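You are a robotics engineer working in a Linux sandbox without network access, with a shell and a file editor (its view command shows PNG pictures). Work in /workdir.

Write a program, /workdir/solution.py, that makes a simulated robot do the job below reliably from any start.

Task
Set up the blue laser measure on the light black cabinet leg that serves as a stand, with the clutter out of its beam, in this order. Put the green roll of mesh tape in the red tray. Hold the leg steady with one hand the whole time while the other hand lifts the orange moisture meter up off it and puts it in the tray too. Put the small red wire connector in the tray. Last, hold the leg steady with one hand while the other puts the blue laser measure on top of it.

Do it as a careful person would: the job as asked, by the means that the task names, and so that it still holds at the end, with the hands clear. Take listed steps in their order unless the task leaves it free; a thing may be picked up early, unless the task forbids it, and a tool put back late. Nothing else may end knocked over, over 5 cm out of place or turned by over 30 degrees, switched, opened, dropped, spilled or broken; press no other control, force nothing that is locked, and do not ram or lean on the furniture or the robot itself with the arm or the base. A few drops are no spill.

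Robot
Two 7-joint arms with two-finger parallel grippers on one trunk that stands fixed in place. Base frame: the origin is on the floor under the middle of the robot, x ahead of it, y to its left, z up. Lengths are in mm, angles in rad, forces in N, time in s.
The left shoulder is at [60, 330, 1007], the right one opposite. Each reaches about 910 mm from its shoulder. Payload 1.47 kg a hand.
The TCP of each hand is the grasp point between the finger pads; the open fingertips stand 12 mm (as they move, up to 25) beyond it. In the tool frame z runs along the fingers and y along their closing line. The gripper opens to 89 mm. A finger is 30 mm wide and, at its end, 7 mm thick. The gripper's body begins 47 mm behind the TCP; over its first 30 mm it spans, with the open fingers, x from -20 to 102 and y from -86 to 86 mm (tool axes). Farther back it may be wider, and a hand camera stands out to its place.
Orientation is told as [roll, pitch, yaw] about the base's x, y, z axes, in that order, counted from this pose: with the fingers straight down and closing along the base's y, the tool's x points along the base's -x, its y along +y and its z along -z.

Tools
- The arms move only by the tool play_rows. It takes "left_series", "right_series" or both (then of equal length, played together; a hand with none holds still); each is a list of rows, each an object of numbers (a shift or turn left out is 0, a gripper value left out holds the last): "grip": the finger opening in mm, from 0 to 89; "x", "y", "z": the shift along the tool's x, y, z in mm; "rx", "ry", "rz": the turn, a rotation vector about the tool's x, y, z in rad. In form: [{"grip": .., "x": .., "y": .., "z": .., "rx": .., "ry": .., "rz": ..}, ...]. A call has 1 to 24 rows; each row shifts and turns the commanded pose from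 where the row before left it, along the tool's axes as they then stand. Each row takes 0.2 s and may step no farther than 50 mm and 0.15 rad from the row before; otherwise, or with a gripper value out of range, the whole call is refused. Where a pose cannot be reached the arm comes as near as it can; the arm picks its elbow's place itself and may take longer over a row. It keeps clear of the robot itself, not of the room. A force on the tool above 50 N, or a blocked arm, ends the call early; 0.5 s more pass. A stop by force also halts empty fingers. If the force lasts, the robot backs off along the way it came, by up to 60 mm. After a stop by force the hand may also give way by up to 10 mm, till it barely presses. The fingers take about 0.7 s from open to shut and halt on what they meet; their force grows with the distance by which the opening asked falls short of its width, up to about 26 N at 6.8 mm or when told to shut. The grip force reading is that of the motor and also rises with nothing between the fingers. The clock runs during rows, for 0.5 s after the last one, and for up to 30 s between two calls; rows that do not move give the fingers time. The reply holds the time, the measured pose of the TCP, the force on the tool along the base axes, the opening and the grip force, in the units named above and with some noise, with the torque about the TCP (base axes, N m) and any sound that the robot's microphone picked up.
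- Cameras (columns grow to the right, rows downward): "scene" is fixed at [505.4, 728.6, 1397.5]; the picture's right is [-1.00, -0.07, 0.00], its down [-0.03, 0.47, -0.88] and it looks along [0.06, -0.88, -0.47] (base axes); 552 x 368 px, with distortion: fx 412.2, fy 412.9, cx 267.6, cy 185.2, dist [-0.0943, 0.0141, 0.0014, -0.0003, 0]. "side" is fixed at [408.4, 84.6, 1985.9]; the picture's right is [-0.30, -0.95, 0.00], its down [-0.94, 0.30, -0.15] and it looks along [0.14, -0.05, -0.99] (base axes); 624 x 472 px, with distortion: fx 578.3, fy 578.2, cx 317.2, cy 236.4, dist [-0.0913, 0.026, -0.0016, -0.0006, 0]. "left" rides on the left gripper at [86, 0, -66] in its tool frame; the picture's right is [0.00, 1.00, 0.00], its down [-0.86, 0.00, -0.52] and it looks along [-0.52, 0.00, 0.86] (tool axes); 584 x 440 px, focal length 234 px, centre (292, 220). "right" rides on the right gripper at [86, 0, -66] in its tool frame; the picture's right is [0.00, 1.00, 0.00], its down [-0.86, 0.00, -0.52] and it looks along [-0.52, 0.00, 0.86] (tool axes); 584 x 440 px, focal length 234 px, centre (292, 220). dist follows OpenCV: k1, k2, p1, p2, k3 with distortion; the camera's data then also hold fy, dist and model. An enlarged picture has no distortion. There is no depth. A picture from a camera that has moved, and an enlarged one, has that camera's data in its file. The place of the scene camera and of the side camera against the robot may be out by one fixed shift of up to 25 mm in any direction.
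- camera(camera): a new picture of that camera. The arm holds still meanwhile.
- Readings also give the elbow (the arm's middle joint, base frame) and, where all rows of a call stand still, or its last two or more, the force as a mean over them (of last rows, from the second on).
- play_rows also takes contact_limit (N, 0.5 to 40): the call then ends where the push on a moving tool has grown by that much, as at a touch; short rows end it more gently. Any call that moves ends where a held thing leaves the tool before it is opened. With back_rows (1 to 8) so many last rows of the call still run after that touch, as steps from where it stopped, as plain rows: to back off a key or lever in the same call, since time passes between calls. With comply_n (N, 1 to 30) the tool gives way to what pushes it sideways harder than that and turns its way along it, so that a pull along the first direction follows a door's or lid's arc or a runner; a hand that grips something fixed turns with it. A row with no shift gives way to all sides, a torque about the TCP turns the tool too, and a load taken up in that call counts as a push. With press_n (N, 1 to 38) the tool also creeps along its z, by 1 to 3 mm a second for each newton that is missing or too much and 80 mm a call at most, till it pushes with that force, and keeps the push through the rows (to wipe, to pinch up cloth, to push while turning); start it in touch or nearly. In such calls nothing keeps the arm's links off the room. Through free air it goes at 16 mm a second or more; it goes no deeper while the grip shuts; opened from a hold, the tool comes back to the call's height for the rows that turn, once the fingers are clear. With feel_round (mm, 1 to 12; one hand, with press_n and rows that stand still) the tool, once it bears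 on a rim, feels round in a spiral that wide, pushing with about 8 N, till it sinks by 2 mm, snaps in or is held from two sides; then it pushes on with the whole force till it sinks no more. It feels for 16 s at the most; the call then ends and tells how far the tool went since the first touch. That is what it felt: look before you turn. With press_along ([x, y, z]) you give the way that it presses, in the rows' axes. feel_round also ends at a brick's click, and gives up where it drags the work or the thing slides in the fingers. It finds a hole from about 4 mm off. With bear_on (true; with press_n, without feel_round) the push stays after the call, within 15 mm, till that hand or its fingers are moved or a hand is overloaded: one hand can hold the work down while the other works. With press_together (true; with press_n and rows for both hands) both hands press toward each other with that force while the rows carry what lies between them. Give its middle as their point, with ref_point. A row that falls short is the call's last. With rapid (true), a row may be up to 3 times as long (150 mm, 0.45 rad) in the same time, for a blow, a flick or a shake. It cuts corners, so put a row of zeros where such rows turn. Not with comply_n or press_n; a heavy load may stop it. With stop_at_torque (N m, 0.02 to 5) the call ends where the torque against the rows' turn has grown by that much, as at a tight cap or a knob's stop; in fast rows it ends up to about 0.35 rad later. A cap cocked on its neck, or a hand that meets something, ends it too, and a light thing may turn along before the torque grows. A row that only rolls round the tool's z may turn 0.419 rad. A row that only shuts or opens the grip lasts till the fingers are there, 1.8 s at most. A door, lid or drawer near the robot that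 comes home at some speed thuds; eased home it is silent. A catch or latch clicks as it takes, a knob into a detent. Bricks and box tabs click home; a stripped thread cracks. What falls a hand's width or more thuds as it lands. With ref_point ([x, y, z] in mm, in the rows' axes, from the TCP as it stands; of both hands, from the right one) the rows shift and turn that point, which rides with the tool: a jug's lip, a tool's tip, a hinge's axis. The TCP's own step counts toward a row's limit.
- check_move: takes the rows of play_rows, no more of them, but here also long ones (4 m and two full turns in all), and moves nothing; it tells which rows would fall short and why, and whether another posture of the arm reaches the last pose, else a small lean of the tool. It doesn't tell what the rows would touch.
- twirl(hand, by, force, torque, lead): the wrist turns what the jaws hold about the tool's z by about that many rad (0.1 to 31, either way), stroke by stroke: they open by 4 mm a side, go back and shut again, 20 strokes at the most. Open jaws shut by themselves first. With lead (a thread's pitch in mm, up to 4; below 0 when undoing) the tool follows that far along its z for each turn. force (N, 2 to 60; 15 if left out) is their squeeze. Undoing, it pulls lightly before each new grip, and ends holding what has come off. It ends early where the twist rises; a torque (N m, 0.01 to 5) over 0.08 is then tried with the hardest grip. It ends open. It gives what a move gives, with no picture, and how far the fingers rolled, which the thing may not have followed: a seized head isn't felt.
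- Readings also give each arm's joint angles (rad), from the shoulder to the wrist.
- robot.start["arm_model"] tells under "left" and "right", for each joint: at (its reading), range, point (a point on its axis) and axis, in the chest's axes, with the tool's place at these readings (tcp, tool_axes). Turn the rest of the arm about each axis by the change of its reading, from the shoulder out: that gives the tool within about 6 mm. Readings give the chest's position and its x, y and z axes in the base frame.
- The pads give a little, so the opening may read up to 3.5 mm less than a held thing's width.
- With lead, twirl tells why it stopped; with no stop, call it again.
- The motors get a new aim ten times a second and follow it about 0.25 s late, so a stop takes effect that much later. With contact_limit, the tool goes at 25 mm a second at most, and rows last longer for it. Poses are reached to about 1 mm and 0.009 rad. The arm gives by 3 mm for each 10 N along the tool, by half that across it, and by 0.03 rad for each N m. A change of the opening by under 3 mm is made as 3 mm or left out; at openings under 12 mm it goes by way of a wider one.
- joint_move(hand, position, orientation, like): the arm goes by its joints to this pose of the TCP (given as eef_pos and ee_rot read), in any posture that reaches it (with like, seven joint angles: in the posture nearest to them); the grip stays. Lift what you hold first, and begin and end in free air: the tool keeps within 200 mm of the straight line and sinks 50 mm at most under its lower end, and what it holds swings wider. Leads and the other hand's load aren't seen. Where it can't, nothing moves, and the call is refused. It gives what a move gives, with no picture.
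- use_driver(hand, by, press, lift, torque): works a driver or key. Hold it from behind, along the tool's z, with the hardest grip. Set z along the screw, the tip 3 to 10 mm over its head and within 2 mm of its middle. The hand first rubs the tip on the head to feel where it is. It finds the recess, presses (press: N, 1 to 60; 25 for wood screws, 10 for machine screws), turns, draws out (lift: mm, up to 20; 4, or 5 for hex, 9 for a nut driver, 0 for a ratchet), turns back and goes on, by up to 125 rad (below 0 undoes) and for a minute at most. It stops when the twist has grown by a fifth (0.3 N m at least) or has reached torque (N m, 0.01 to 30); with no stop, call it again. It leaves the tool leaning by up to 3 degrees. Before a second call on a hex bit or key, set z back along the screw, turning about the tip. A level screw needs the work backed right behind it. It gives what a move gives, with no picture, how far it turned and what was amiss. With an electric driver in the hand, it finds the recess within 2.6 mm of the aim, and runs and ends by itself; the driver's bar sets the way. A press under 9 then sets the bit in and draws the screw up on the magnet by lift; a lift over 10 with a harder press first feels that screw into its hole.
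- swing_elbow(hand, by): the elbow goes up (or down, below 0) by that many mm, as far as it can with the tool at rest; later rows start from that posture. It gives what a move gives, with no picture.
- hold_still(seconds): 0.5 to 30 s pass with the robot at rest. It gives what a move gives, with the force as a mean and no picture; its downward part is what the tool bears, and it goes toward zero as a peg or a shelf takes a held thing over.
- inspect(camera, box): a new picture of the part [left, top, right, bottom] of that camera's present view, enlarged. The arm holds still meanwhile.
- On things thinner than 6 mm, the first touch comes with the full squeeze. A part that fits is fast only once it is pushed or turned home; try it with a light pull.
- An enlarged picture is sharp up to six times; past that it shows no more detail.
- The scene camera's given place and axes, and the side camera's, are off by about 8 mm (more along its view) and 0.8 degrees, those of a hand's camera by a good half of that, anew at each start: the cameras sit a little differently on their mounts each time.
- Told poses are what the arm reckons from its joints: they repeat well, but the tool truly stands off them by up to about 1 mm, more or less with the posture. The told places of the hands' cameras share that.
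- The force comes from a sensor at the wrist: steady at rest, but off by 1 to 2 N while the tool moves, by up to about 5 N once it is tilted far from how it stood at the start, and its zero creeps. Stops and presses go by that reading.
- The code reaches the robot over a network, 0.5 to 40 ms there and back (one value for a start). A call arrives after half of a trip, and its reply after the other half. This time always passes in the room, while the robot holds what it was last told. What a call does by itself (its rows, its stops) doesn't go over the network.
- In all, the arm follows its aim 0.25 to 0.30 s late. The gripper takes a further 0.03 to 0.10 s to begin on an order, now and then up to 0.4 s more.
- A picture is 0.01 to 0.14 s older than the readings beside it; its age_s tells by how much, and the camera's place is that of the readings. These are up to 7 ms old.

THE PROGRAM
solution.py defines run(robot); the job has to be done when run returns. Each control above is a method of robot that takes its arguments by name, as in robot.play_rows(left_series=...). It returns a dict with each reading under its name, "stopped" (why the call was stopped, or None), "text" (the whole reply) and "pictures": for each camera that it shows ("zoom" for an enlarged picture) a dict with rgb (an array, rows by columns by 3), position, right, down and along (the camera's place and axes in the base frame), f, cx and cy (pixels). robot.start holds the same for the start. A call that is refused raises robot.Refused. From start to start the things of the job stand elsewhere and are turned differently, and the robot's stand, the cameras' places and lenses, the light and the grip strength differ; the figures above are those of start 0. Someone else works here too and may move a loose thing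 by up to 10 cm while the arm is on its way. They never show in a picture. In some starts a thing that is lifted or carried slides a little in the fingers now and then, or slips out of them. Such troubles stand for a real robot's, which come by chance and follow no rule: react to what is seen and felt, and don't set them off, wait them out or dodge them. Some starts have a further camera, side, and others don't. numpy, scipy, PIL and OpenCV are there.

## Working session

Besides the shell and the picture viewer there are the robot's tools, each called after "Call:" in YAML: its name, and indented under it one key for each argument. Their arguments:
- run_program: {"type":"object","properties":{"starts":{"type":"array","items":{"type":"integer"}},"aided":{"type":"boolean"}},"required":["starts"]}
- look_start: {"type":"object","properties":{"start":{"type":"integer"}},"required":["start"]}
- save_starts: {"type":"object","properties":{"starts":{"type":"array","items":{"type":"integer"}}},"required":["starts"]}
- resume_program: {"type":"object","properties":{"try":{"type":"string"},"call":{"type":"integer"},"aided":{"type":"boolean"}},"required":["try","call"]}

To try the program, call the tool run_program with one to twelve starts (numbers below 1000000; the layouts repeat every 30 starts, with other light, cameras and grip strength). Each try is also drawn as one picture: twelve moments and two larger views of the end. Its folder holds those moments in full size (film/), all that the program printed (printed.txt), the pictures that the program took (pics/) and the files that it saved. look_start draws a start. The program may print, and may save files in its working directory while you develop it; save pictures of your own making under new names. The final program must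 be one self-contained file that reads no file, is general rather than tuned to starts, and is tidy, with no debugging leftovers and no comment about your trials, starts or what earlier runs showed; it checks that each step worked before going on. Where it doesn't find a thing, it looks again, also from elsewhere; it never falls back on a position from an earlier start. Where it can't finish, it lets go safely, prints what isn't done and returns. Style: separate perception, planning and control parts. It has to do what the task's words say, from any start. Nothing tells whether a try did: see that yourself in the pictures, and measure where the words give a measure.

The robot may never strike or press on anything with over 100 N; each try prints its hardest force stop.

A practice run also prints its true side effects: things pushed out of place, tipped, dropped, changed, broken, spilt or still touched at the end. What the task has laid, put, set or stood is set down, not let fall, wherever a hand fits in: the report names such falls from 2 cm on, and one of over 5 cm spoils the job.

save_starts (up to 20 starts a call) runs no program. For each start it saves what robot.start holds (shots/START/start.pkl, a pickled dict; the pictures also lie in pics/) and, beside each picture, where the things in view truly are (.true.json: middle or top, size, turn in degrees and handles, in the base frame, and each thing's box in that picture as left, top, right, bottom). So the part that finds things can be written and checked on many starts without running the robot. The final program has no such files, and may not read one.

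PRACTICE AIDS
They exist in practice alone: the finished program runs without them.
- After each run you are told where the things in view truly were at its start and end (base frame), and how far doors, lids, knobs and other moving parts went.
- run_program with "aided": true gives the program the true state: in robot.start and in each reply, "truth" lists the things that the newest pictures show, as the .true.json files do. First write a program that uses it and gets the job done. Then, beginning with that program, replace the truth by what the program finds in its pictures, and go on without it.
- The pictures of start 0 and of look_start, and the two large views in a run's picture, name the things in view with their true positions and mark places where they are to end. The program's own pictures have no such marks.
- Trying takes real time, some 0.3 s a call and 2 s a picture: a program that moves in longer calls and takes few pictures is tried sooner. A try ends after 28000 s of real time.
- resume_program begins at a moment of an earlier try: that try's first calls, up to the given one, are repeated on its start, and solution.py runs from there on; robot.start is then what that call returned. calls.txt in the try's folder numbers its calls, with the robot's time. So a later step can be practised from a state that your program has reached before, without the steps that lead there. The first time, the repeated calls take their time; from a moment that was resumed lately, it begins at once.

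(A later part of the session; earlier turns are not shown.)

View /workdir/runs/031_start108/film.png

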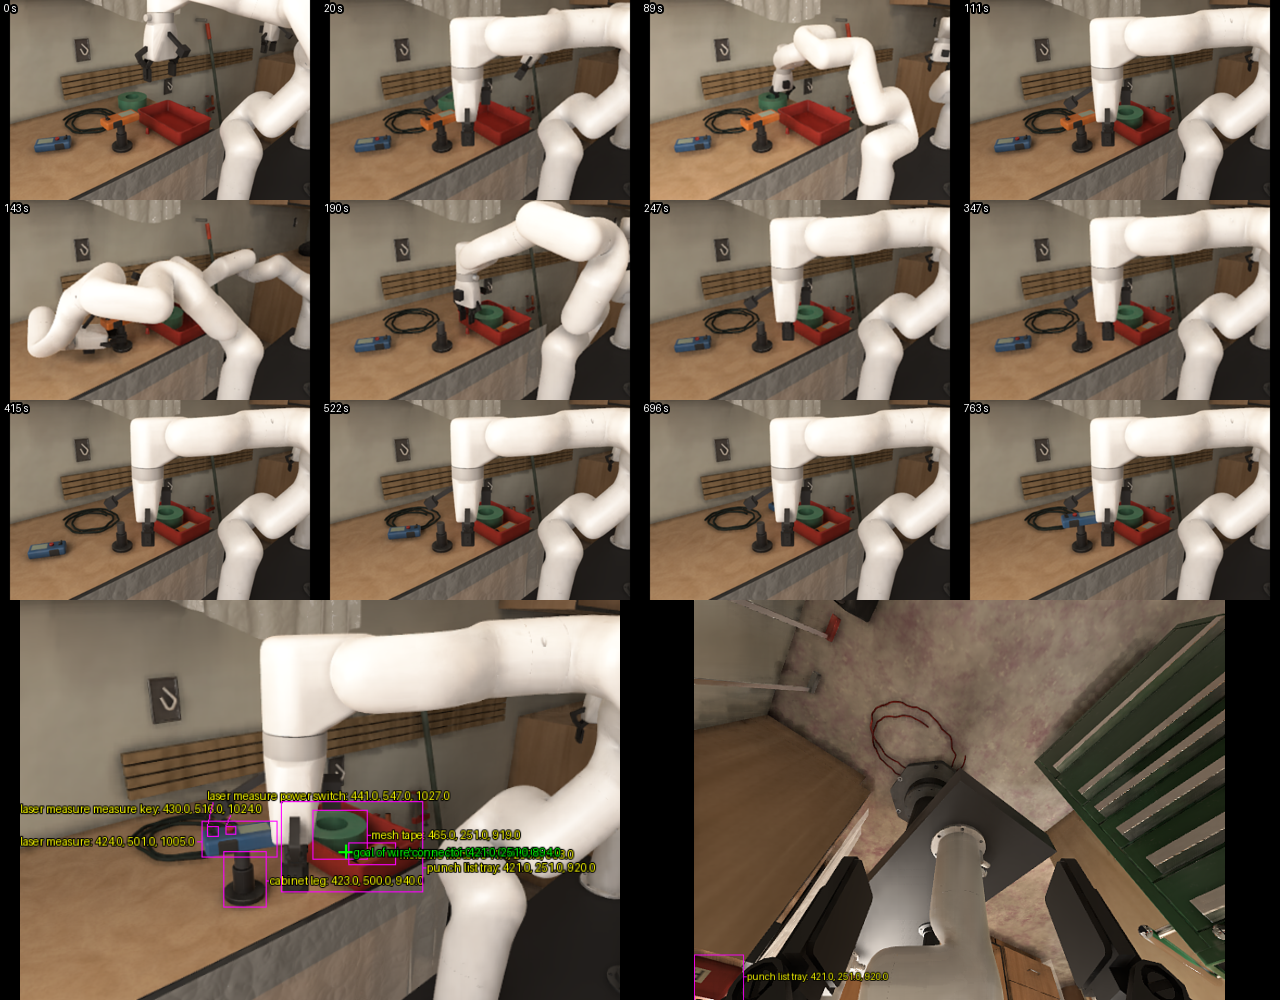

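```bash
cd /workdir && awk '$1+0>=215 && $1+0<=525' runs/031_start108/trace.txt | grep -v " fit \(tray\|leg\|tape\|meter\)\|joint\|spot tray" | cut -c1-170
```

```text
215.4|  81   > l play_ 1 [ 222.4  532.8 1056.6] F [-0.3  0.2 -0.4] g 88.90   
215.4|  81 ===== laser measure
215.4|  81       fit measure s40,s41 [582.  699.7 905. ] 65 up 1 sup 0.78 view 1.00 moved 3.87 err [-0.   0.7 -0. ]
215.4|  83 PLAN 4 none
215.4| 117 PLAN 5 drag left [ 0. 30.] 21.64
246.9| 117   > l play_ 1 [ 222.4  532.8 1056.6] F [-0.4  0.2 -0.3] g 0.00   
248.9| 117       fit measure l42 [580.8 699.4 905. ] 65 up 1 sup 0.86 view 0.82 moved 3.01 err [-1.2  0.4 -0. ]
250.8| 117   > l play_ 4 [580.9 710.1 982.4] F [-1.4 -0.5 -1.2] g 0.00   
250.8| 117       fit measure l43 [580.7 699.6 905. ] 65 up 1 sup 0.94 view 0.67 moved 0.26 err [-1.3  0.6 -0. ]
252.8| 117   > l play_ 4 [591.1 718.6 955.9] F [-1.5 -0.5 -1.4] g 0.00   
252.8| 117       fit measure l44 [580.6 699.4 905. ] 65 up 1 sup 0.92 view 0.54 moved 0.18 err [-1.4  0.4 -0. ]
255.3| 117   > l play_ 10 [592.2 718.  946.8] F [-1.4 -0.4 -0.5] g 0.00  stopped in row 10 (left hand): the force on the tool changed by as much as was asked; the command
256.8| 117   > l play_ 5 [593.6 747.  946.8] F [-1.5 -2.7  4.6] g 0.00   
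258.0| 117   > l play_ 3 [591.4 748.  950.8] F [-1.6 -0.5 -1.5] g 0.00   
260.7| 117   > l play_ 10 [ 564.7  728.1 1022.9] F [-1.5 -0.4 -1.4] g 0.00   
263.4| 117   > l play_ 1 [ 522.3  681.9 1029. ] F [-2.2 -0.5 -1.6] g 88.90   
263.4| 117       fit measure l45 [581.2 727.6 905. ] 66 up 1 sup 0.80 view 1.00 moved 1.18 err [-1.8  0.6 -0. ]
265.4| 117       fit measure s46,s47 [583.1 728.3 905. ] 65 up 1 sup 0.78 view 1.00 moved 1.99 err [ 0.1  1.3 -0. ]
265.4| 119 PLAN 6 none
265.4| 146 PLAN 7 drag left [  0. -30.] 21.57
295.9| 146   > l play_ 1 [ 222.1  532.9 1056.7] F [-0.4  0.2 -0.3] g 0.00   
298.6| 146       fit measure l48 [581.3 727.7 905. ] 66 up 1 sup 0.87 view 0.79 moved 0.15 err [-1.7  0.7 -0. ]
300.4| 146   > l play_ 4 [582.7 738.4 982.5] F [-1.5 -0.3 -1.2] g 0.00   
300.4| 147       fit measure l49 [581.1 727.5 905. ] 65 up 1 sup 0.97 view 0.66 moved 0.23 err [-1.9  0.5 -0. ]
302.3| 147   > l play_ 4 [591.1 747.2 955.4] F [-1.6 -0.3 -1.1] g 0.00   
302.3| 147       fit measure l50 [581.  727.7 905. ] 65 up 1 sup 0.94 view 0.53 moved 0.21 err [-2.   0.7 -0. ]
304.7| 147   > l play_ 10 [591.5 746.3 946.8] F [-1.4 -0.4 -0.7] g 0.00  stopped in row 9 (left hand): the force on the tool changed by as much as was asked; the commande
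306.3| 147   > l play_ 5 [592.5 716.  946.8] F [-0.9  0.6  3.9] g 0.00   
307.4| 147   > l play_ 3 [591.7 715.9 950.8] F [-1.3 -0.6 -1.2] g 0.00   
310.0| 147   > l play_ 10 [ 565.2  695.3 1023.8] F [-1.6 -0.5 -1.2] g 0.00   
313.5| 147   > l play_ 1 [ 520.5  653.1 1028.7] F [-1.9 -0.7 -1.7] g 88.90   
313.5| 147       fit measure l51 [581.4 697.8 905. ] 65 up 1 sup 0.86 view 1.00 moved 0.72 err [-1.6  0.8 -0. ]
315.5| 147       fit measure s52,s53 [583.  698.4 905. ] 65 up 1 sup 0.75 view 1.00 moved 1.72 err [-0.   1.4 -0. ]
315.5| 148 PLAN 8 none
315.5| 183 PLAN 9 drag left [ 0. 30.] 21.64
347.0| 183   > l play_ 1 [ 222.2  533.1 1057. ] F [-0.2  0.2 -0.4] g 0.00   
349.0| 183       fit measure l54 [581.4 697.9 905. ] 65 up 1 sup 0.86 view 0.78 moved 0.15 err [-1.6  0.9 -0. ]
350.8| 183   > l play_ 4 [581.2 708.8 982.9] F [-1.6 -0.5 -1.2] g 0.00   
350.8| 183       fit measure l55 [581.2 697.8 905. ] 65 up 1 sup 0.94 view 0.67 moved 0.21 err [-1.8  0.8 -0. ]
352.7| 183   > l play_ 4 [592.4 716.4 955.4] F [-1.4 -0.5 -1.1] g 0.00   
352.7| 183       fit measure l56 [581.1 697.8 905. ] 64 up 1 sup 0.92 view 0.55 moved 0.14 err [-1.9  0.8 -0. ]
355.2| 183   > l play_ 10 [592.3 716.3 946.9] F [-2.  -0.6 -0.1] g 0.00  stopped in row 10 (left hand): the force on the tool changed by as much as was asked; the command
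356.9| 183   > l play_ 5 [592.7 745.8 947. ] F [-1.6 -2.4  4.3] g 0.00   
358.1| 183   > l play_ 3 [591.7 746.4 950.6] F [-1.5 -0.5 -1.3] g 0.00   
360.6| 183   > l play_ 10 [ 563.9  726.9 1023.1] F [-1.4 -0.4 -1.3] g 0.00   
363.3| 183   > l play_ 1 [ 521.4  681.7 1029. ] F [-2.  -0.7 -1.6] g 88.90   
363.3| 183       fit measure l57 [581.6 726.5 905. ] 65 up 1 sup 0.80 view 1.00 moved 0.73 err [-1.4  0.5 -0. ]
365.3| 184       fit measure s58,s59 [583.4 727.1 905. ] 65 up 1 sup 0.76 view 1.00 moved 1.91 err [ 0.4  1.1 -0. ]
365.3| 185 PLAN 10 none
365.3| 212 PLAN 11 drag left [-30.   0.] 21.57
395.7| 212   > l play_ 1 [ 222.2  533.5 1056.6] F [-0.1  0.  -0.4] g 0.00   
398.5| 212       fit measure l60 [581.3 726.6 905. ] 65 up 1 sup 0.86 view 0.79 moved 0.24 err [-1.7  0.6 -0. ]
400.3| 212   > l play_ 4 [582.2 737.3 983.2] F [-1.7 -0.6 -1. ] g 0.00   
400.3| 212       fit measure l61 [581.4 726.5 905. ] 65 up 1 sup 0.95 view 0.67 moved 0.13 err [-1.6  0.5 -0. ]
402.1| 212   > l play_ 4 [591.9 745.  955.5] F [-1.4 -0.7 -1.1] g 0.00   
402.1| 213       fit measure l62 [581.5 726.6 905. ] 65 up 1 sup 0.93 view 0.53 moved 0.19 err [-1.5  0.6 -0. ]
404.7| 213   > l play_ 10 [591.6 745.3 946.9] F [-1.5 -0.5 -0.5] g 0.00  stopped in row 10 (left hand): the force on the tool changed by as much as was asked; the command
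406.3| 213   > l play_ 5 [563.9 745.4 946.9] F [ 0.7 -0.5  4.1] g 0.00   
407.4| 213   > l play_ 3 [561.7 745.8 950.8] F [-1.2 -0.4 -1.2] g 0.00   
410.0| 213   > l play_ 10 [ 534.9  724.6 1023.4] F [-1.3 -0.5 -1.3] g 0.00   
413.4| 213   > l play_ 1 [ 495.4  679.2 1029. ] F [-1.8 -0.5 -1.7] g 88.40   
413.4| 213       fit measure l63 [554.3 726.9 905. ] 67 up 1 sup 0.90 view 1.00 moved 0.53 err [-0.7  0.9 -0. ]
415.5| 213       fit measure s64,s65 [555.8 727.9 905. ] 67 up 1 sup 0.69 view 1.00 moved 1.82 err [ 0.8  1.9 -0. ]
415.5| 214 PLAN 12 none
415.5| 262 PLAN 13 drag left [  0. -30.] 21.70
446.9| 263   > l play_ 1 [ 221.7  533.6 1056.9] F [ 0.   0.  -0.2] g 0.00   
449.6| 263       fit measure l66 [554.2 726.9 905. ] 67 up 1 sup 0.86 view 0.80 moved 0.10 err [-0.8  0.9 -0. ]
451.4| 263   > l play_ 4 [554.9 737.7 982.2] F [-1.5 -0.5 -1.2] g 0.00   
451.4| 263       fit measure l67 [554.1 726.8 905. ] 67 up 1 sup 0.97 view 0.67 moved 0.20 err [-0.9  0.8 -0. ]
454.0| 263   > l play_ 4 [564.3 745.1 956.3] F [-1.4 -0.3 -1.3] g 0.00   
454.0| 263       fit measure l68 [554.  726.9 905. ] 66 up 1 sup 0.96 view 0.54 moved 0.10 err [-1.   0.9 -0. ]
456.4| 263   > l play_ 10 [564.7 746.1 946.9] F [-1.5 -0.6 -0.6] g 0.00  stopped in row 9 (left hand): the force on the tool changed by as much as was asked; the commande
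458.0| 263   > l play_ 5 [564.9 717.3 946.8] F [-0.8  1.7  4.1] g 0.00   
459.1| 263   > l play_ 3 [564.9 715.7 950.9] F [-1.5 -0.4 -1.3] g 0.00   
461.7| 263   > l play_ 10 [ 538.7  694.7 1024. ] F [-1.3 -0.5 -1.5] g 0.00   
464.3| 263   > l play_ 1 [ 493.4  652.6 1029.8] F [-1.9 -0.4 -1.6] g 88.90   
464.3| 263       fit measure l69 [554.  696.9 905. ] 67 up 1 sup 0.82 view 1.00 moved 1.23 err [-1.  -0.1 -0. ]
466.4| 263       fit measure s70,s71 [555.5 698.3 905. ] 67 up 1 sup 0.76 view 1.00 moved 2.06 err [ 0.5  1.3 -0. ]
466.4| 264 PLAN 14 none
466.4| 291 PLAN 15 l 21.8(g0.5 t0 x18 o28|d0.3 sh0 cl11) None
496.1| 292   > l play_ 1 [ 221.7  533.5 1057.2] F [-0.3  0.2 -0.6] g 82.70   
499.6| 292       fit measure l72 [554.4 697.3 905. ] 67 up 1 sup 0.67 view 1.00 moved 0.55 err [-0.6  0.3 -0. ]
499.6| 292       spot measure l72 [554.4 697.3 905. ] 67 up 1 sup 0.65 view 1.00 moved 0.56 err [-0.6  0.3 -0. ]
502.1| 292   > l play_ 6 [554.  697.  967.6] F [-0.4  0.1 -0.4] g 82.70   
502.1| 292       fit measure l73 [554.5 697.1 905. ] 67 up 1 sup 0.72 view 1.00 moved 0.18 err [-0.5  0.1 -0. ]
504.6| 292   > l play_ 6 [554.2 696.7 922.7] F [-0.4  0.  -0.2] g 82.70   
504.6| 292       fit measure l74 [554.4 697.2 905. ] 67 up 1 sup 0.97 view 1.00 moved 0.18 err [-0.6  0.2 -0. ]
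507.9| 292   > l play_ 9 [554.3 696.7 923.1] F [-0.1  0.3 -0.6] g 55.20   
507.9| 292 gripped laser measure 55.20 55
509.1| 292   > l play_ 3 [554.7 697.  935.5] F [-0.5  0.2 -2.4] g 55.20   
509.1| 292 in hand laser measure 0.95 0.90 True [ 0.3 -0.2 -1.4] [ 0.1  0.4 -0.2] s75 err [-1.4  0.6 -0.5]
509.1| 292 delivery 0.26 short 0 cl 12.27 [644.  276.9 905. ]
510.6| 292   > l play_ 4 [554.9 697.1 946.5] F [-0.6  0.2 -2.2] g 55.20   
512.7| 292   > l play_ 11 [587.7 543.  946.9] F [0.8 0.3 1.6] g 0.00  stopped in row 8 (left hand): the held thing left the tool; the commanded pose is now the measured o
512.7| 292 SETBACK the laser measure slipped out of the fingers
514.8| 292   > l play_ 7 [587.6 542.7 987. ] F [-0.3  0.2 -0.4] g 0.00   
516.7| 292   > l play_ 7 [572.2 506.1 986.7] F [-0.3  0.3 -0.5] g 0.00   
519.8| 292   > l play_ 1 [ 517.4  514.6 1029.7] F [-2.2 -0.7 -1.8] g 88.90   
519.8| 292       spot measure l76 [589.8 572.9 905. ] 62 up 1 sup 0.86 view 1.00 moved 29.72 err [-1.2  0.9 -0. ]
519.8| 292       spot leg l76 [422.7 500.7 940. ] 0 up 1 sup 0.70 view 0.83 moved 1.67 err [-1.3  0.7  0. ]
519.8| 292       fit measure l76 [589.8 572.9 905. ] 62 up 1 sup 0.87 view 1.00 moved 0.01 err [-1.2  0.9 -0. ]
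522.2| 293       fit measure s77,s78 [590.2 573.3 905. ] 62 up 1 sup 0.91 view 1.00 moved 0.57 err [-0.8  1.3 -0. ]
522.2| 293 PLAN 16 none
522.2| 311 PLAN 17 l 9.1(g2.2 t12 x36 o28|d1.1 sh0 cl11) None
```

```bash
cd /workdir && sed -n '/===== laser/,$p' runs/031_start115/trace.txt | grep -v " fit \|joint\|spot tray" | cut -c1-170
```

```text
201.8|  27 ===== laser measure
201.8|  28 PLAN 6 none
201.8|  57 PLAN 7 drag left [-210.   60.] 5.47
232.8|  57   > l play_ 1 [ 221.7  533.3 1056.9] F [-0.6 -0.1 -0.5] g 0.00   
237.1|  57   > l play_ 4 [859.9 254.8 979.6] F [-0.6 -0.4 -0.7] g 0.00   
237.1|  57       spot leg l50 [754.4  98.  940. ] 0 up 1 sup 0.59 view 0.92 moved 0.73 err [-1.6 -2.   0. ]
239.0|  57   > l play_ 4 [877.7 253.4 956.1] F [-0.3 -0.2 -0.3] g 0.00   
239.0|  57       spot leg l51 none
241.4|  57   > l play_ 10 [878.1 252.7 948.4] F [ 0.1 -0.4  0.5] g 0.00  stopped in row 9 (left hand): the force on the tool changed by as much as was asked; the commande
246.8|  57   > l play_ 24 [721.5 297.1 948.3] F [ 1.2 -0.9  3.8] g 0.00   
249.0|  57   > l play_ 8 [669.  312.5 948.3] F [ 1.3 -0.5  3.4] g 0.00   
250.2|  57   > l play_ 3 [667.7 312.8 954.6] F [-0.5 -0.2 -0.8] g 0.00   
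252.7|  57   > l play_ 10 [ 618.7  316.5 1017.2] F [-0.4 -0.2 -0.6] g 0.00   
255.4|  57   > l play_ 1 [ 602.3  347.5 1029.1] F [-0.7  0.  -0.6] g 88.80   
257.4|  60 PLAN 8 l 4.2(g1.0 t34 x34 o28|d1.5 sh0 cl12) hold 0.7 spare 11 slope 15
261.1|  60   > r play_ 1 [ 221.3 -533.5 1057.2] F [0.2 0.2 0.1] g 78.00   
268.4|  60       spot measure r55 none
271.6|  60   > r play_ 8 [660.4  72.2 964.9] F [0.2 2.3 0.1] g 78.00   
271.6|  60       spot measure r56 [684.6 348.5 905. ] -108 up 1 sup 0.66 view 0.53 moved 1.65 err [-0.4  0.5 -0. ]
271.6|  61       spot leg r56 [760.8 101.  940. ] -0 up 1 sup 0.53 view 1.00 moved 4.82 err [ 4.8  1.  -0. ]
274.3|  61   > r play_ 6 [702.3  85.4 953.5] F [0.5 2.3 0. ] g 78.00   
276.7|  61   > r play_ 6 [744.3  96.6 942.1] F [ 0.2  2.1 -0.2] g 78.00   the right wrist leant on something, up to 8 N
279.6|  61   > r play_ 9 [744.2  95.8 941.4] F [0.1 2.1 0.2] g 36.50   the right wrist leant on something, up to 5 N
280.6|  61   > l play_ 1 [ 221.5  533.6 1057.2] F [-0.6  0.1 -0.3] g 82.80   
285.7|  61   > l play_ 6 [666.2 295.7 958.2] F [-0.2  1.6 -0.7] g 82.80   the right wrist leant on something, up to 7 N
288.1|  61   > l play_ 6 [674.9 318.1 918.9] F [-0.1  1.6 -0.7] g 82.80   the right wrist leant on something, up to 7 N
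290.9|  61   > l play_ 9 [675.6 318.3 919.7] F [-0.2  1.6 -0.8] g 54.80   the right wrist leant on something, up to 6 N
290.9|  61 gripped laser measure 54.80 55
292.1|  61   > l play_ 3 [675.  318.2 931. ] F [-0.3  1.7 -2.5] g 54.80   the right wrist leant on something, up to 8 N
292.1|  61 in hand laser measure 1.00 0.76 True [-0.2  0.  -0.3] [ 0.2 -0.3  0.1] s62 err [-0.3 -0.5 -0.3]
292.1|  61 delivery 1.68 short 0 cl 5.33 [ 756.4   99.7 1005. ]
293.8|  61   > l play_ 7 [ 675.5  317.6 1015.3] F [-0.1  1.7 -0.9] g 0.00  stopped in row 6 (left hand): the held thing left the tool; the commanded pose is now the measu
293.8|  61 SETBACK the laser measure slipped out of the fingers
297.8|  61   > l play_ 1 [ 609.4  344.7 1028.7] F [-0.3  0.1 -0.8] g 88.80   
297.8|  61       spot measure l63 [685.4 348.2 905. ] -112 up 1 sup 0.99 view 1.00 moved 1.35 err [-0.6  0.2 -0. ]
300.2|  63 PLAN 9 l 2.2(g1.2 t24 x45 o28|d1.1 sh0 cl10) None
302.9|  63   > l play_ 1 [ 221.4  533.2 1056.9] F [-0.7  0.2 -0.7] g 82.80   
309.4|  63   > l play_ 6 [662.6 290.9 961.7] F [-0.5  1.4 -0.7] g 82.80   
311.9|  63   > l play_ 6 [669.7 307.1 919.3] F [-0.1  1.2 -0.7] g 82.80   
314.5|  63   > l play_ 9 [669.9 307.1 919.3] F [-0.3  1.2 -0.4] g 54.80   
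314.5|  63 gripped laser measure 54.80 55
315.7|  63   > l play_ 3 [670.  307.5 931.4] F [-0.5  1.3 -2.7] g 54.80   
315.7|  63 in hand laser measure 1.00 0.81 True [-0.6  0.  -0.3] [ 0.3 -0.2 -0.1] s69 err [ 0.  -0.2 -0.3]
315.7|  63 delivery 1.07 short 0 cl 10.29 [ 756.4   99.7 1005. ]
317.9|  63   > l play_ 7 [ 670.   307.2 1034.3] F [-0.2  1.2 -2.5] g 54.80   
320.1|  63   > l play_ 13 [ 690.   258.7 1033.9] F [-0.4  0.8 -1. ] g 0.00  stopped in row 8 (left hand): the held thing left the tool; the commanded pose is now the meas
320.1|  63 SETBACK the laser measure slipped out of the fingers
323.2|  63   > l play_ 1 [ 652.8  284.6 1029.7] F [-0.4  0.1 -0.8] g 88.80   
323.2|  64       spot measure l70 [712.  306.3 905. ] -137 up 1 sup 0.98 view 1.00 moved 31.38 err [ 0.   0.3 -0. ]
326.5|  65 PLAN 10 l 2.2(g1.2 t34 x45 o28|d0.9 sh0 cl11) None
328.7|  65   > l play_ 1 [ 222.1  533.4 1057. ] F [-0.6  0.3 -0.6] g 82.80   
333.7|  65   > l play_ 6 [661.8 260.7 958.1] F [-0.3  1.  -0.9] g 82.80   
336.9|  65   > l play_ 6 [680.  276.7 920. ] F [-0.2  1.  -0.9] g 82.80   
340.3|  65   > l play_ 9 [680.  276.6 920.2] F [-0.1  1.1 -0.8] g 55.20   
340.3|  65 gripped laser measure 55.20 55
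341.5|  65   > l play_ 3 [679.9 276.  931.5] F [-0.2  1.2 -2.8] g 55.20   
341.5|  65 in hand laser measure 0.95 0.81 True [-0.7  0.1 -0.7] [-0.2 -0.6 -0.2] s76 err [-0.  -0.5 -0.9]
341.5|  65       spot leg l76 none
341.5|  65 delivery 0.95 short 0 cl 11.39 [ 756.4   99.7 1005. ]
343.6|  65   > l play_ 7 [ 679.8  275.2 1035.8] F [-0.2  1.  -2.7] g 55.20   
345.3|  65   > l play_ 11 [ 694.5  244.5 1035.2] F [-0.4  0.3 -1.1] g 0.00  stopped in row 6 (left hand): the held thing left the tool; the commanded pose is now the meas
345.3|  65 SETBACK the laser measure slipped out of the fingers
348.3|  65   > l play_ 1 [ 660.9  263.9 1029.5] F [-0.5 -0.3 -0.9] g 88.80   
348.3|  66       spot measure l77 [723.1 277.9 905. ] -152 up 1 sup 0.97 view 1.00 moved 25.60 err [ 0.1  0.9 -0. ]
351.5|  67 PLAN 11 l 2.4(g1.1 t43 x34 o28|d1.3 sh0 cl6) None
353.8|  67   > l play_ 1 [ 222.6  533.4 1056.9] F [-0.5  0.1 -0.4] g 82.80   
360.4|  67   > l play_ 6 [670.2 247.7 952.8] F [-0.3  0.9 -1. ] g 82.80   the right wrist leant on something, up to 4 N
362.8|  67   > l play_ 6 [696.7 263.3 919.5] F [-0.1  1.  -1.1] g 82.80   
365.7|  67   > l play_ 9 [696.3 263.1 919.7] F [ 0.   1.1 -1. ] g 55.20   
365.7|  67 gripped laser measure 55.20 55
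366.9|  67   > l play_ 3 [696.3 263.1 931.3] F [-0.2  1.  -2.9] g 55.20   
366.9|  67 in hand laser measure 0.97 0.76 True [ 0.1  0.1 -0.6] [-0.1 -0.9  0.2] s83 err [-0.1 -0.3 -0.2]
366.9|  67 delivery 1.32 short 0 cl 6.11 [ 756.4   99.7 1005. ]
368.6|  67   > l play_ 7 [ 696.2  263.1 1009.9] F [-0.5  1.  -1.4] g 0.00  stopped in row 5 (left hand): the held thing left the tool; the commanded pose is now the measu
368.6|  67 SETBACK the laser measure slipped out of the fingers
372.1|  67   > l play_ 1 [ 647.2  283.6 1029.3] F [-0.5 -0.2 -1. ] g 88.80   
372.1|  68       spot measure l84 [723.  276.1 905. ] -144 up 1 sup 0.99 view 1.00 moved 1.12 err [-0.   1.1 -0. ]
374.8|  69 PLAN 12 l 2.7(g1.2 t52 x32 o28|d1.4 sh0 cl6) None
377.1|  69   > l play_ 1 [ 221.7  533.3 1056.6] F [-0.4  0.1 -0.7] g 82.80   
384.4|  69   > l play_ 8 [701.5 258.4 949.4] F [-0.3  1.4 -1.5] g 82.80   the right wrist leant on something, up to 5 N
386.3|  69   > l play_ 4 [700.1 258.3 919.2] F [-0.1  1.4 -1. ] g 82.80   the right wrist leant on something, up to 4 N
389.7|  69   > l play_ 9 [700.  257.7 919.7] F [-0.1  1.4 -1.1] g 54.80   
389.7|  69 gripped laser measure 54.80 55
390.9|  69   > l play_ 3 [699.5 258.2 931.5] F [ 0.   1.3 -3. ] g 54.80   the right wrist leant on something, up to 5 N
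390.9|  69 in hand laser measure 0.96 0.74 True [-1.  -0.1 -1.2] [ 0.5 -1.1 -0. ] s90 err [ 0.  -0.7 -0.8]
390.9|  69 delivery 1.38 short 0 cl 6.64 [ 756.4   99.7 1005. ]
393.1|  69   > l play_ 7 [ 699.8  258.6 1035.8] F [ 0.2  1.5 -3. ] g 54.80   the right wrist leant on something, up to 6 N
396.1|  69   > l play_ 11 [ 722.7  192.8 1035.8] F [-0.5 -1.  -2.5] g 54.80   the right wrist leant on something, up to 5 N
398.9|  69   > l play_ 11 [ 746.4  127.8 1034. ] F [-0.8 -1.8 -1.9] g 54.80   the right wrist leant on something, up to 5 N
398.9|  69 in hand laser measure 0.93 0.60 True [-0.1  0.2  0.2] [-0.2 -0.  -0.3] s91 err [0.3 0.2 0.2]
400.0|  69   > l play_ 2 [ 747.1  127.7 1025.9] F [-0.7 -1.9 -1.7] g 54.80   the right wrist leant on something, up to 5 N
401.9|  69   > l play_ 8 [ 746.1  127.7 1019.9] F [-0.5 -1.6  0.2] g 54.80  stopped in row 7 (left hand): the force on the tool changed by as much as was asked; the comma
401.9|  69 set down True [-0.4  0.   0. ]
404.1|  69   > l play_ 6 [ 746.6  127.2 1020. ] F [-0.8 -1.9 -0.5] g 77.20   the right wrist leant on something, up to 10 N
406.5|  69   > l play_ 9 [ 728.1  180.2 1062.7] F [-0.7 -2.2 -0.4] g 77.20   the right wrist leant on something, up to 8 N
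412.4|  69   > l play_ 1 [ 222.4  533.3 1056.9] F [-0.4 -0.4 -0.6] g 88.80   the right wrist leant on something, up to 8 N
414.6|  69   > r play_ 6 [744.4  96.1 941.7] F [0.4 2.4 0.3] g 78.00   the right wrist leant on something, up to 8 N
417.2|  69   > r play_ 10 [670.4  74.8 962.3] F [0.6 2.1 0.1] g 78.00   
417.2|  70       spot leg r93 [761.   99.5 940. ] 0 up 1 sup 0.54 view 0.75 moved 4.57 err [ 5.   0.5 -0. ]
424.8|  70   > r play_ 1 [ 220.9 -533.5 1057.2] F [0.3 0.2 0.1] g 88.80   
```

```bash
cd /workdir && grep -c "slipped" runs/*/printed.txt | grep -v ":0" | tr '\n' ' '; echo; for f in $(grep -l "slipped" runs/02[5-9]*/trace.txt runs/03*/trace.txt); do echo $f; grep -B1 "SETBACK.*slipped" $f | grep "play_" | cut -c1-110; done
```

```text
runs/015_start1/printed.txt:1 runs/015_start7/printed.txt:1 runs/015_start9/printed.txt:2 runs/020_start13/printed.txt:2 runs/027_start19/printed.txt:1 runs/030_start78/printed.txt:1 runs/030_start82/printed.txt:2 runs/031_start108/printed.txt:2 runs/031_start115/printed.txt:4 
runs/027_start19/trace.txt
252.3|  37   > l play_ 7 [ 790.5  386.7 1034.5] F [-0.1  0.   0.5] g 0.00  stopped in row 7 (left hand): the h
runs/030_start78/trace.txt
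412.0| 162   > r play_ 7 [ 670.7  203.3 1009.9] F [-0.1  0.  -0.6] g 0.00  stopped in row 5 (right hand): the 
runs/030_start82/trace.txt
253.7|  61   > l play_ 7 [ 772.3  346.9 1015.1] F [ 0.1 -0.3  0.5] g 0.00  stopped in row 6 (left hand): the h
274.9|  63   > l play_ 7 [ 771.2  354.8 1035. ] F [-0.1  0.   0.5] g 0.00  stopped in row 7 (left hand): the h
runs/031_start108/trace.txt
512.7| 292   > l play_ 11 [587.7 543.  946.9] F [0.8 0.3 1.6] g 0.00  stopped in row 8 (left hand): the held t
618.6| 334   > l play_ 8 [696.7 242.3 943.7] F [-1.   0.6  1.5] g 16.10  stopped in row 7 (left hand): the hel
runs/031_start115/trace.txt
293.8|  61   > l play_ 7 [ 675.5  317.6 1015.3] F [-0.1  1.7 -0.9] g 0.00  stopped in row 6 (left hand): the h
320.1|  63   > l play_ 13 [ 690.   258.7 1033.9] F [-0.4  0.8 -1. ] g 0.00  stopped in row 8 (left hand): the 
345.3|  65   > l play_ 11 [ 694.5  244.5 1035.2] F [-0.4  0.3 -1.1] g 0.00  stopped in row 6 (left hand): the 
368.6|  67   > l play_ 7 [ 696.2  263.1 1009.9] F [-0.5  1.  -1.4] g 0.00  stopped in row 5 (left hand): the h
```

```bash
cd /workdir && for f in $(grep -l "leant" runs/02[5-9]*/trace.txt runs/03*/trace.txt); do echo "$f: $(grep -o "the [a-z]* [a-z ]* leant on [a-z ]*, up to [0-9]* N" $f | awk '{k=$2" "$3; v=$(NF-1); n[k]++; if(v>m[k])m[k]=v} END{for(k in m) printf "%s x%d max %d; ", k, n[k], m[k]}') first at $(grep -m1 leant $f | cut -c1-60)"; done; echo; cat runs/02[5-9]*/trace.txt runs/03*/trace.txt | grep "  > " | cut -c60- | sed 's/.* g [0-9.]*//; s/dq [0-9.]*//; s/[0-9.]\+/N/g' | sort | uniq -c | sort -rn | head -40 | cut -c1-230
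```

```text
runs/031_start108/trace.txt: commanded pose x4 max 46;  first at 623.3| 334   > l joint 0 [ 697.4  244.5 1012. ] F [-0.5  0.1
runs/031_start115/trace.txt: right wrist x28 max 12; commanded pose x3 max 11;  first at 276.7|  61   > r play_ 6 [744.3  96.6 942.1] F [ 0.2  2.1 -0

   4481    
   2177     
    129   stopped in row N (left hand): the force on the tool changed by as much as was asked; the commanded pose now li 
    120   stopped in row N (right hand): the force on the tool changed by as much as was asked; the commanded pose now l 
     39    hardest press of base, trunk or arm so far: N N stops so far: N
     18    the right wrist leant on something, up to N N
     13     hardest press of base, trunk or arm so far: N N stops so far: N
     10     the right wrist leant on something, up to N N
      9  N   
      6   stopped in row N (left hand): the force on the tool changed by as much as was asked; the commanded pose now l 
      3   stopped in row N (left hand): the held thing left the tool; the commanded pose is now the measured one 
      3    left hand out of reach, approached as far as the arm can: row N (row N: the arm is stretched; short by N mm and N rad)
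      2   stopped in row N (left hand): the held thing left the tool; the commanded pose is now the measured one the right wrist leant on something, up to N N
      1   stopped in row N (right hand): the held thing left the tool; the commanded pose is now the measured one 
      1   stopped in row N (right hand): the force on the tool changed by as much as was asked; the commanded pose now l hardest press of base, trunk or arm so far: N N stops so far: N
      1   stopped in row N (right hand): the force on the tool changed by as much as was asked; the commanded pose now  
      1   stopped in row N (left hand): the held thing left the tool; the commanded pose is now the measured one heard: thud
      1   stopped in row N (left hand): the held thing left the tool; the commanded pose is now the measured one heard: click, thud
      1   stopped in row N (left hand): the held thing left the tool; the commanded pose is now the measured one heard: click, click
      1   stopped in row N (left hand): the held thing left the tool; the commanded pose is now the measured one heard: click
      1   stopped in row N (left hand): the force on the tool changed by as much as was asked; the commanded pose now li the right wrist leant on something, up to N N
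      1   stopped in row N (left hand): the force on the tool changed by as much as was asked; the commanded pose now li hardest press of base, trunk or arm so far: N N stops so far: N
      1   stopped in row N (left hand): the arm was blocked; the commanded pose is now the measured one the left forearm leant on something, up to N N hardest press of base, trunk or arm so far: N N stops so far: N
      1   stopped in row N (left hand): the arm was blocked (forearm on something outside); the commanded pose is now th the left forearm leant on something, up to N N hardest press of base, trunk or arm so far: N N stops so far: 
      1    stopped (left hand): the held thing left the tool; the commanded pose is now the measured one hardest press of base, trunk or arm so far: N N stops so far: N
      1    stopped (left hand): the arm was blocked; the commanded pose is now the measured one the left forearm leant on something, up to N N stops so far: N
      1    stopped (left hand): the arm was blocked; the commanded pose is now the measured one the left forearm leant on something, up to N N hardest press of base, trunk or arm so far: N N stops so far: N
```

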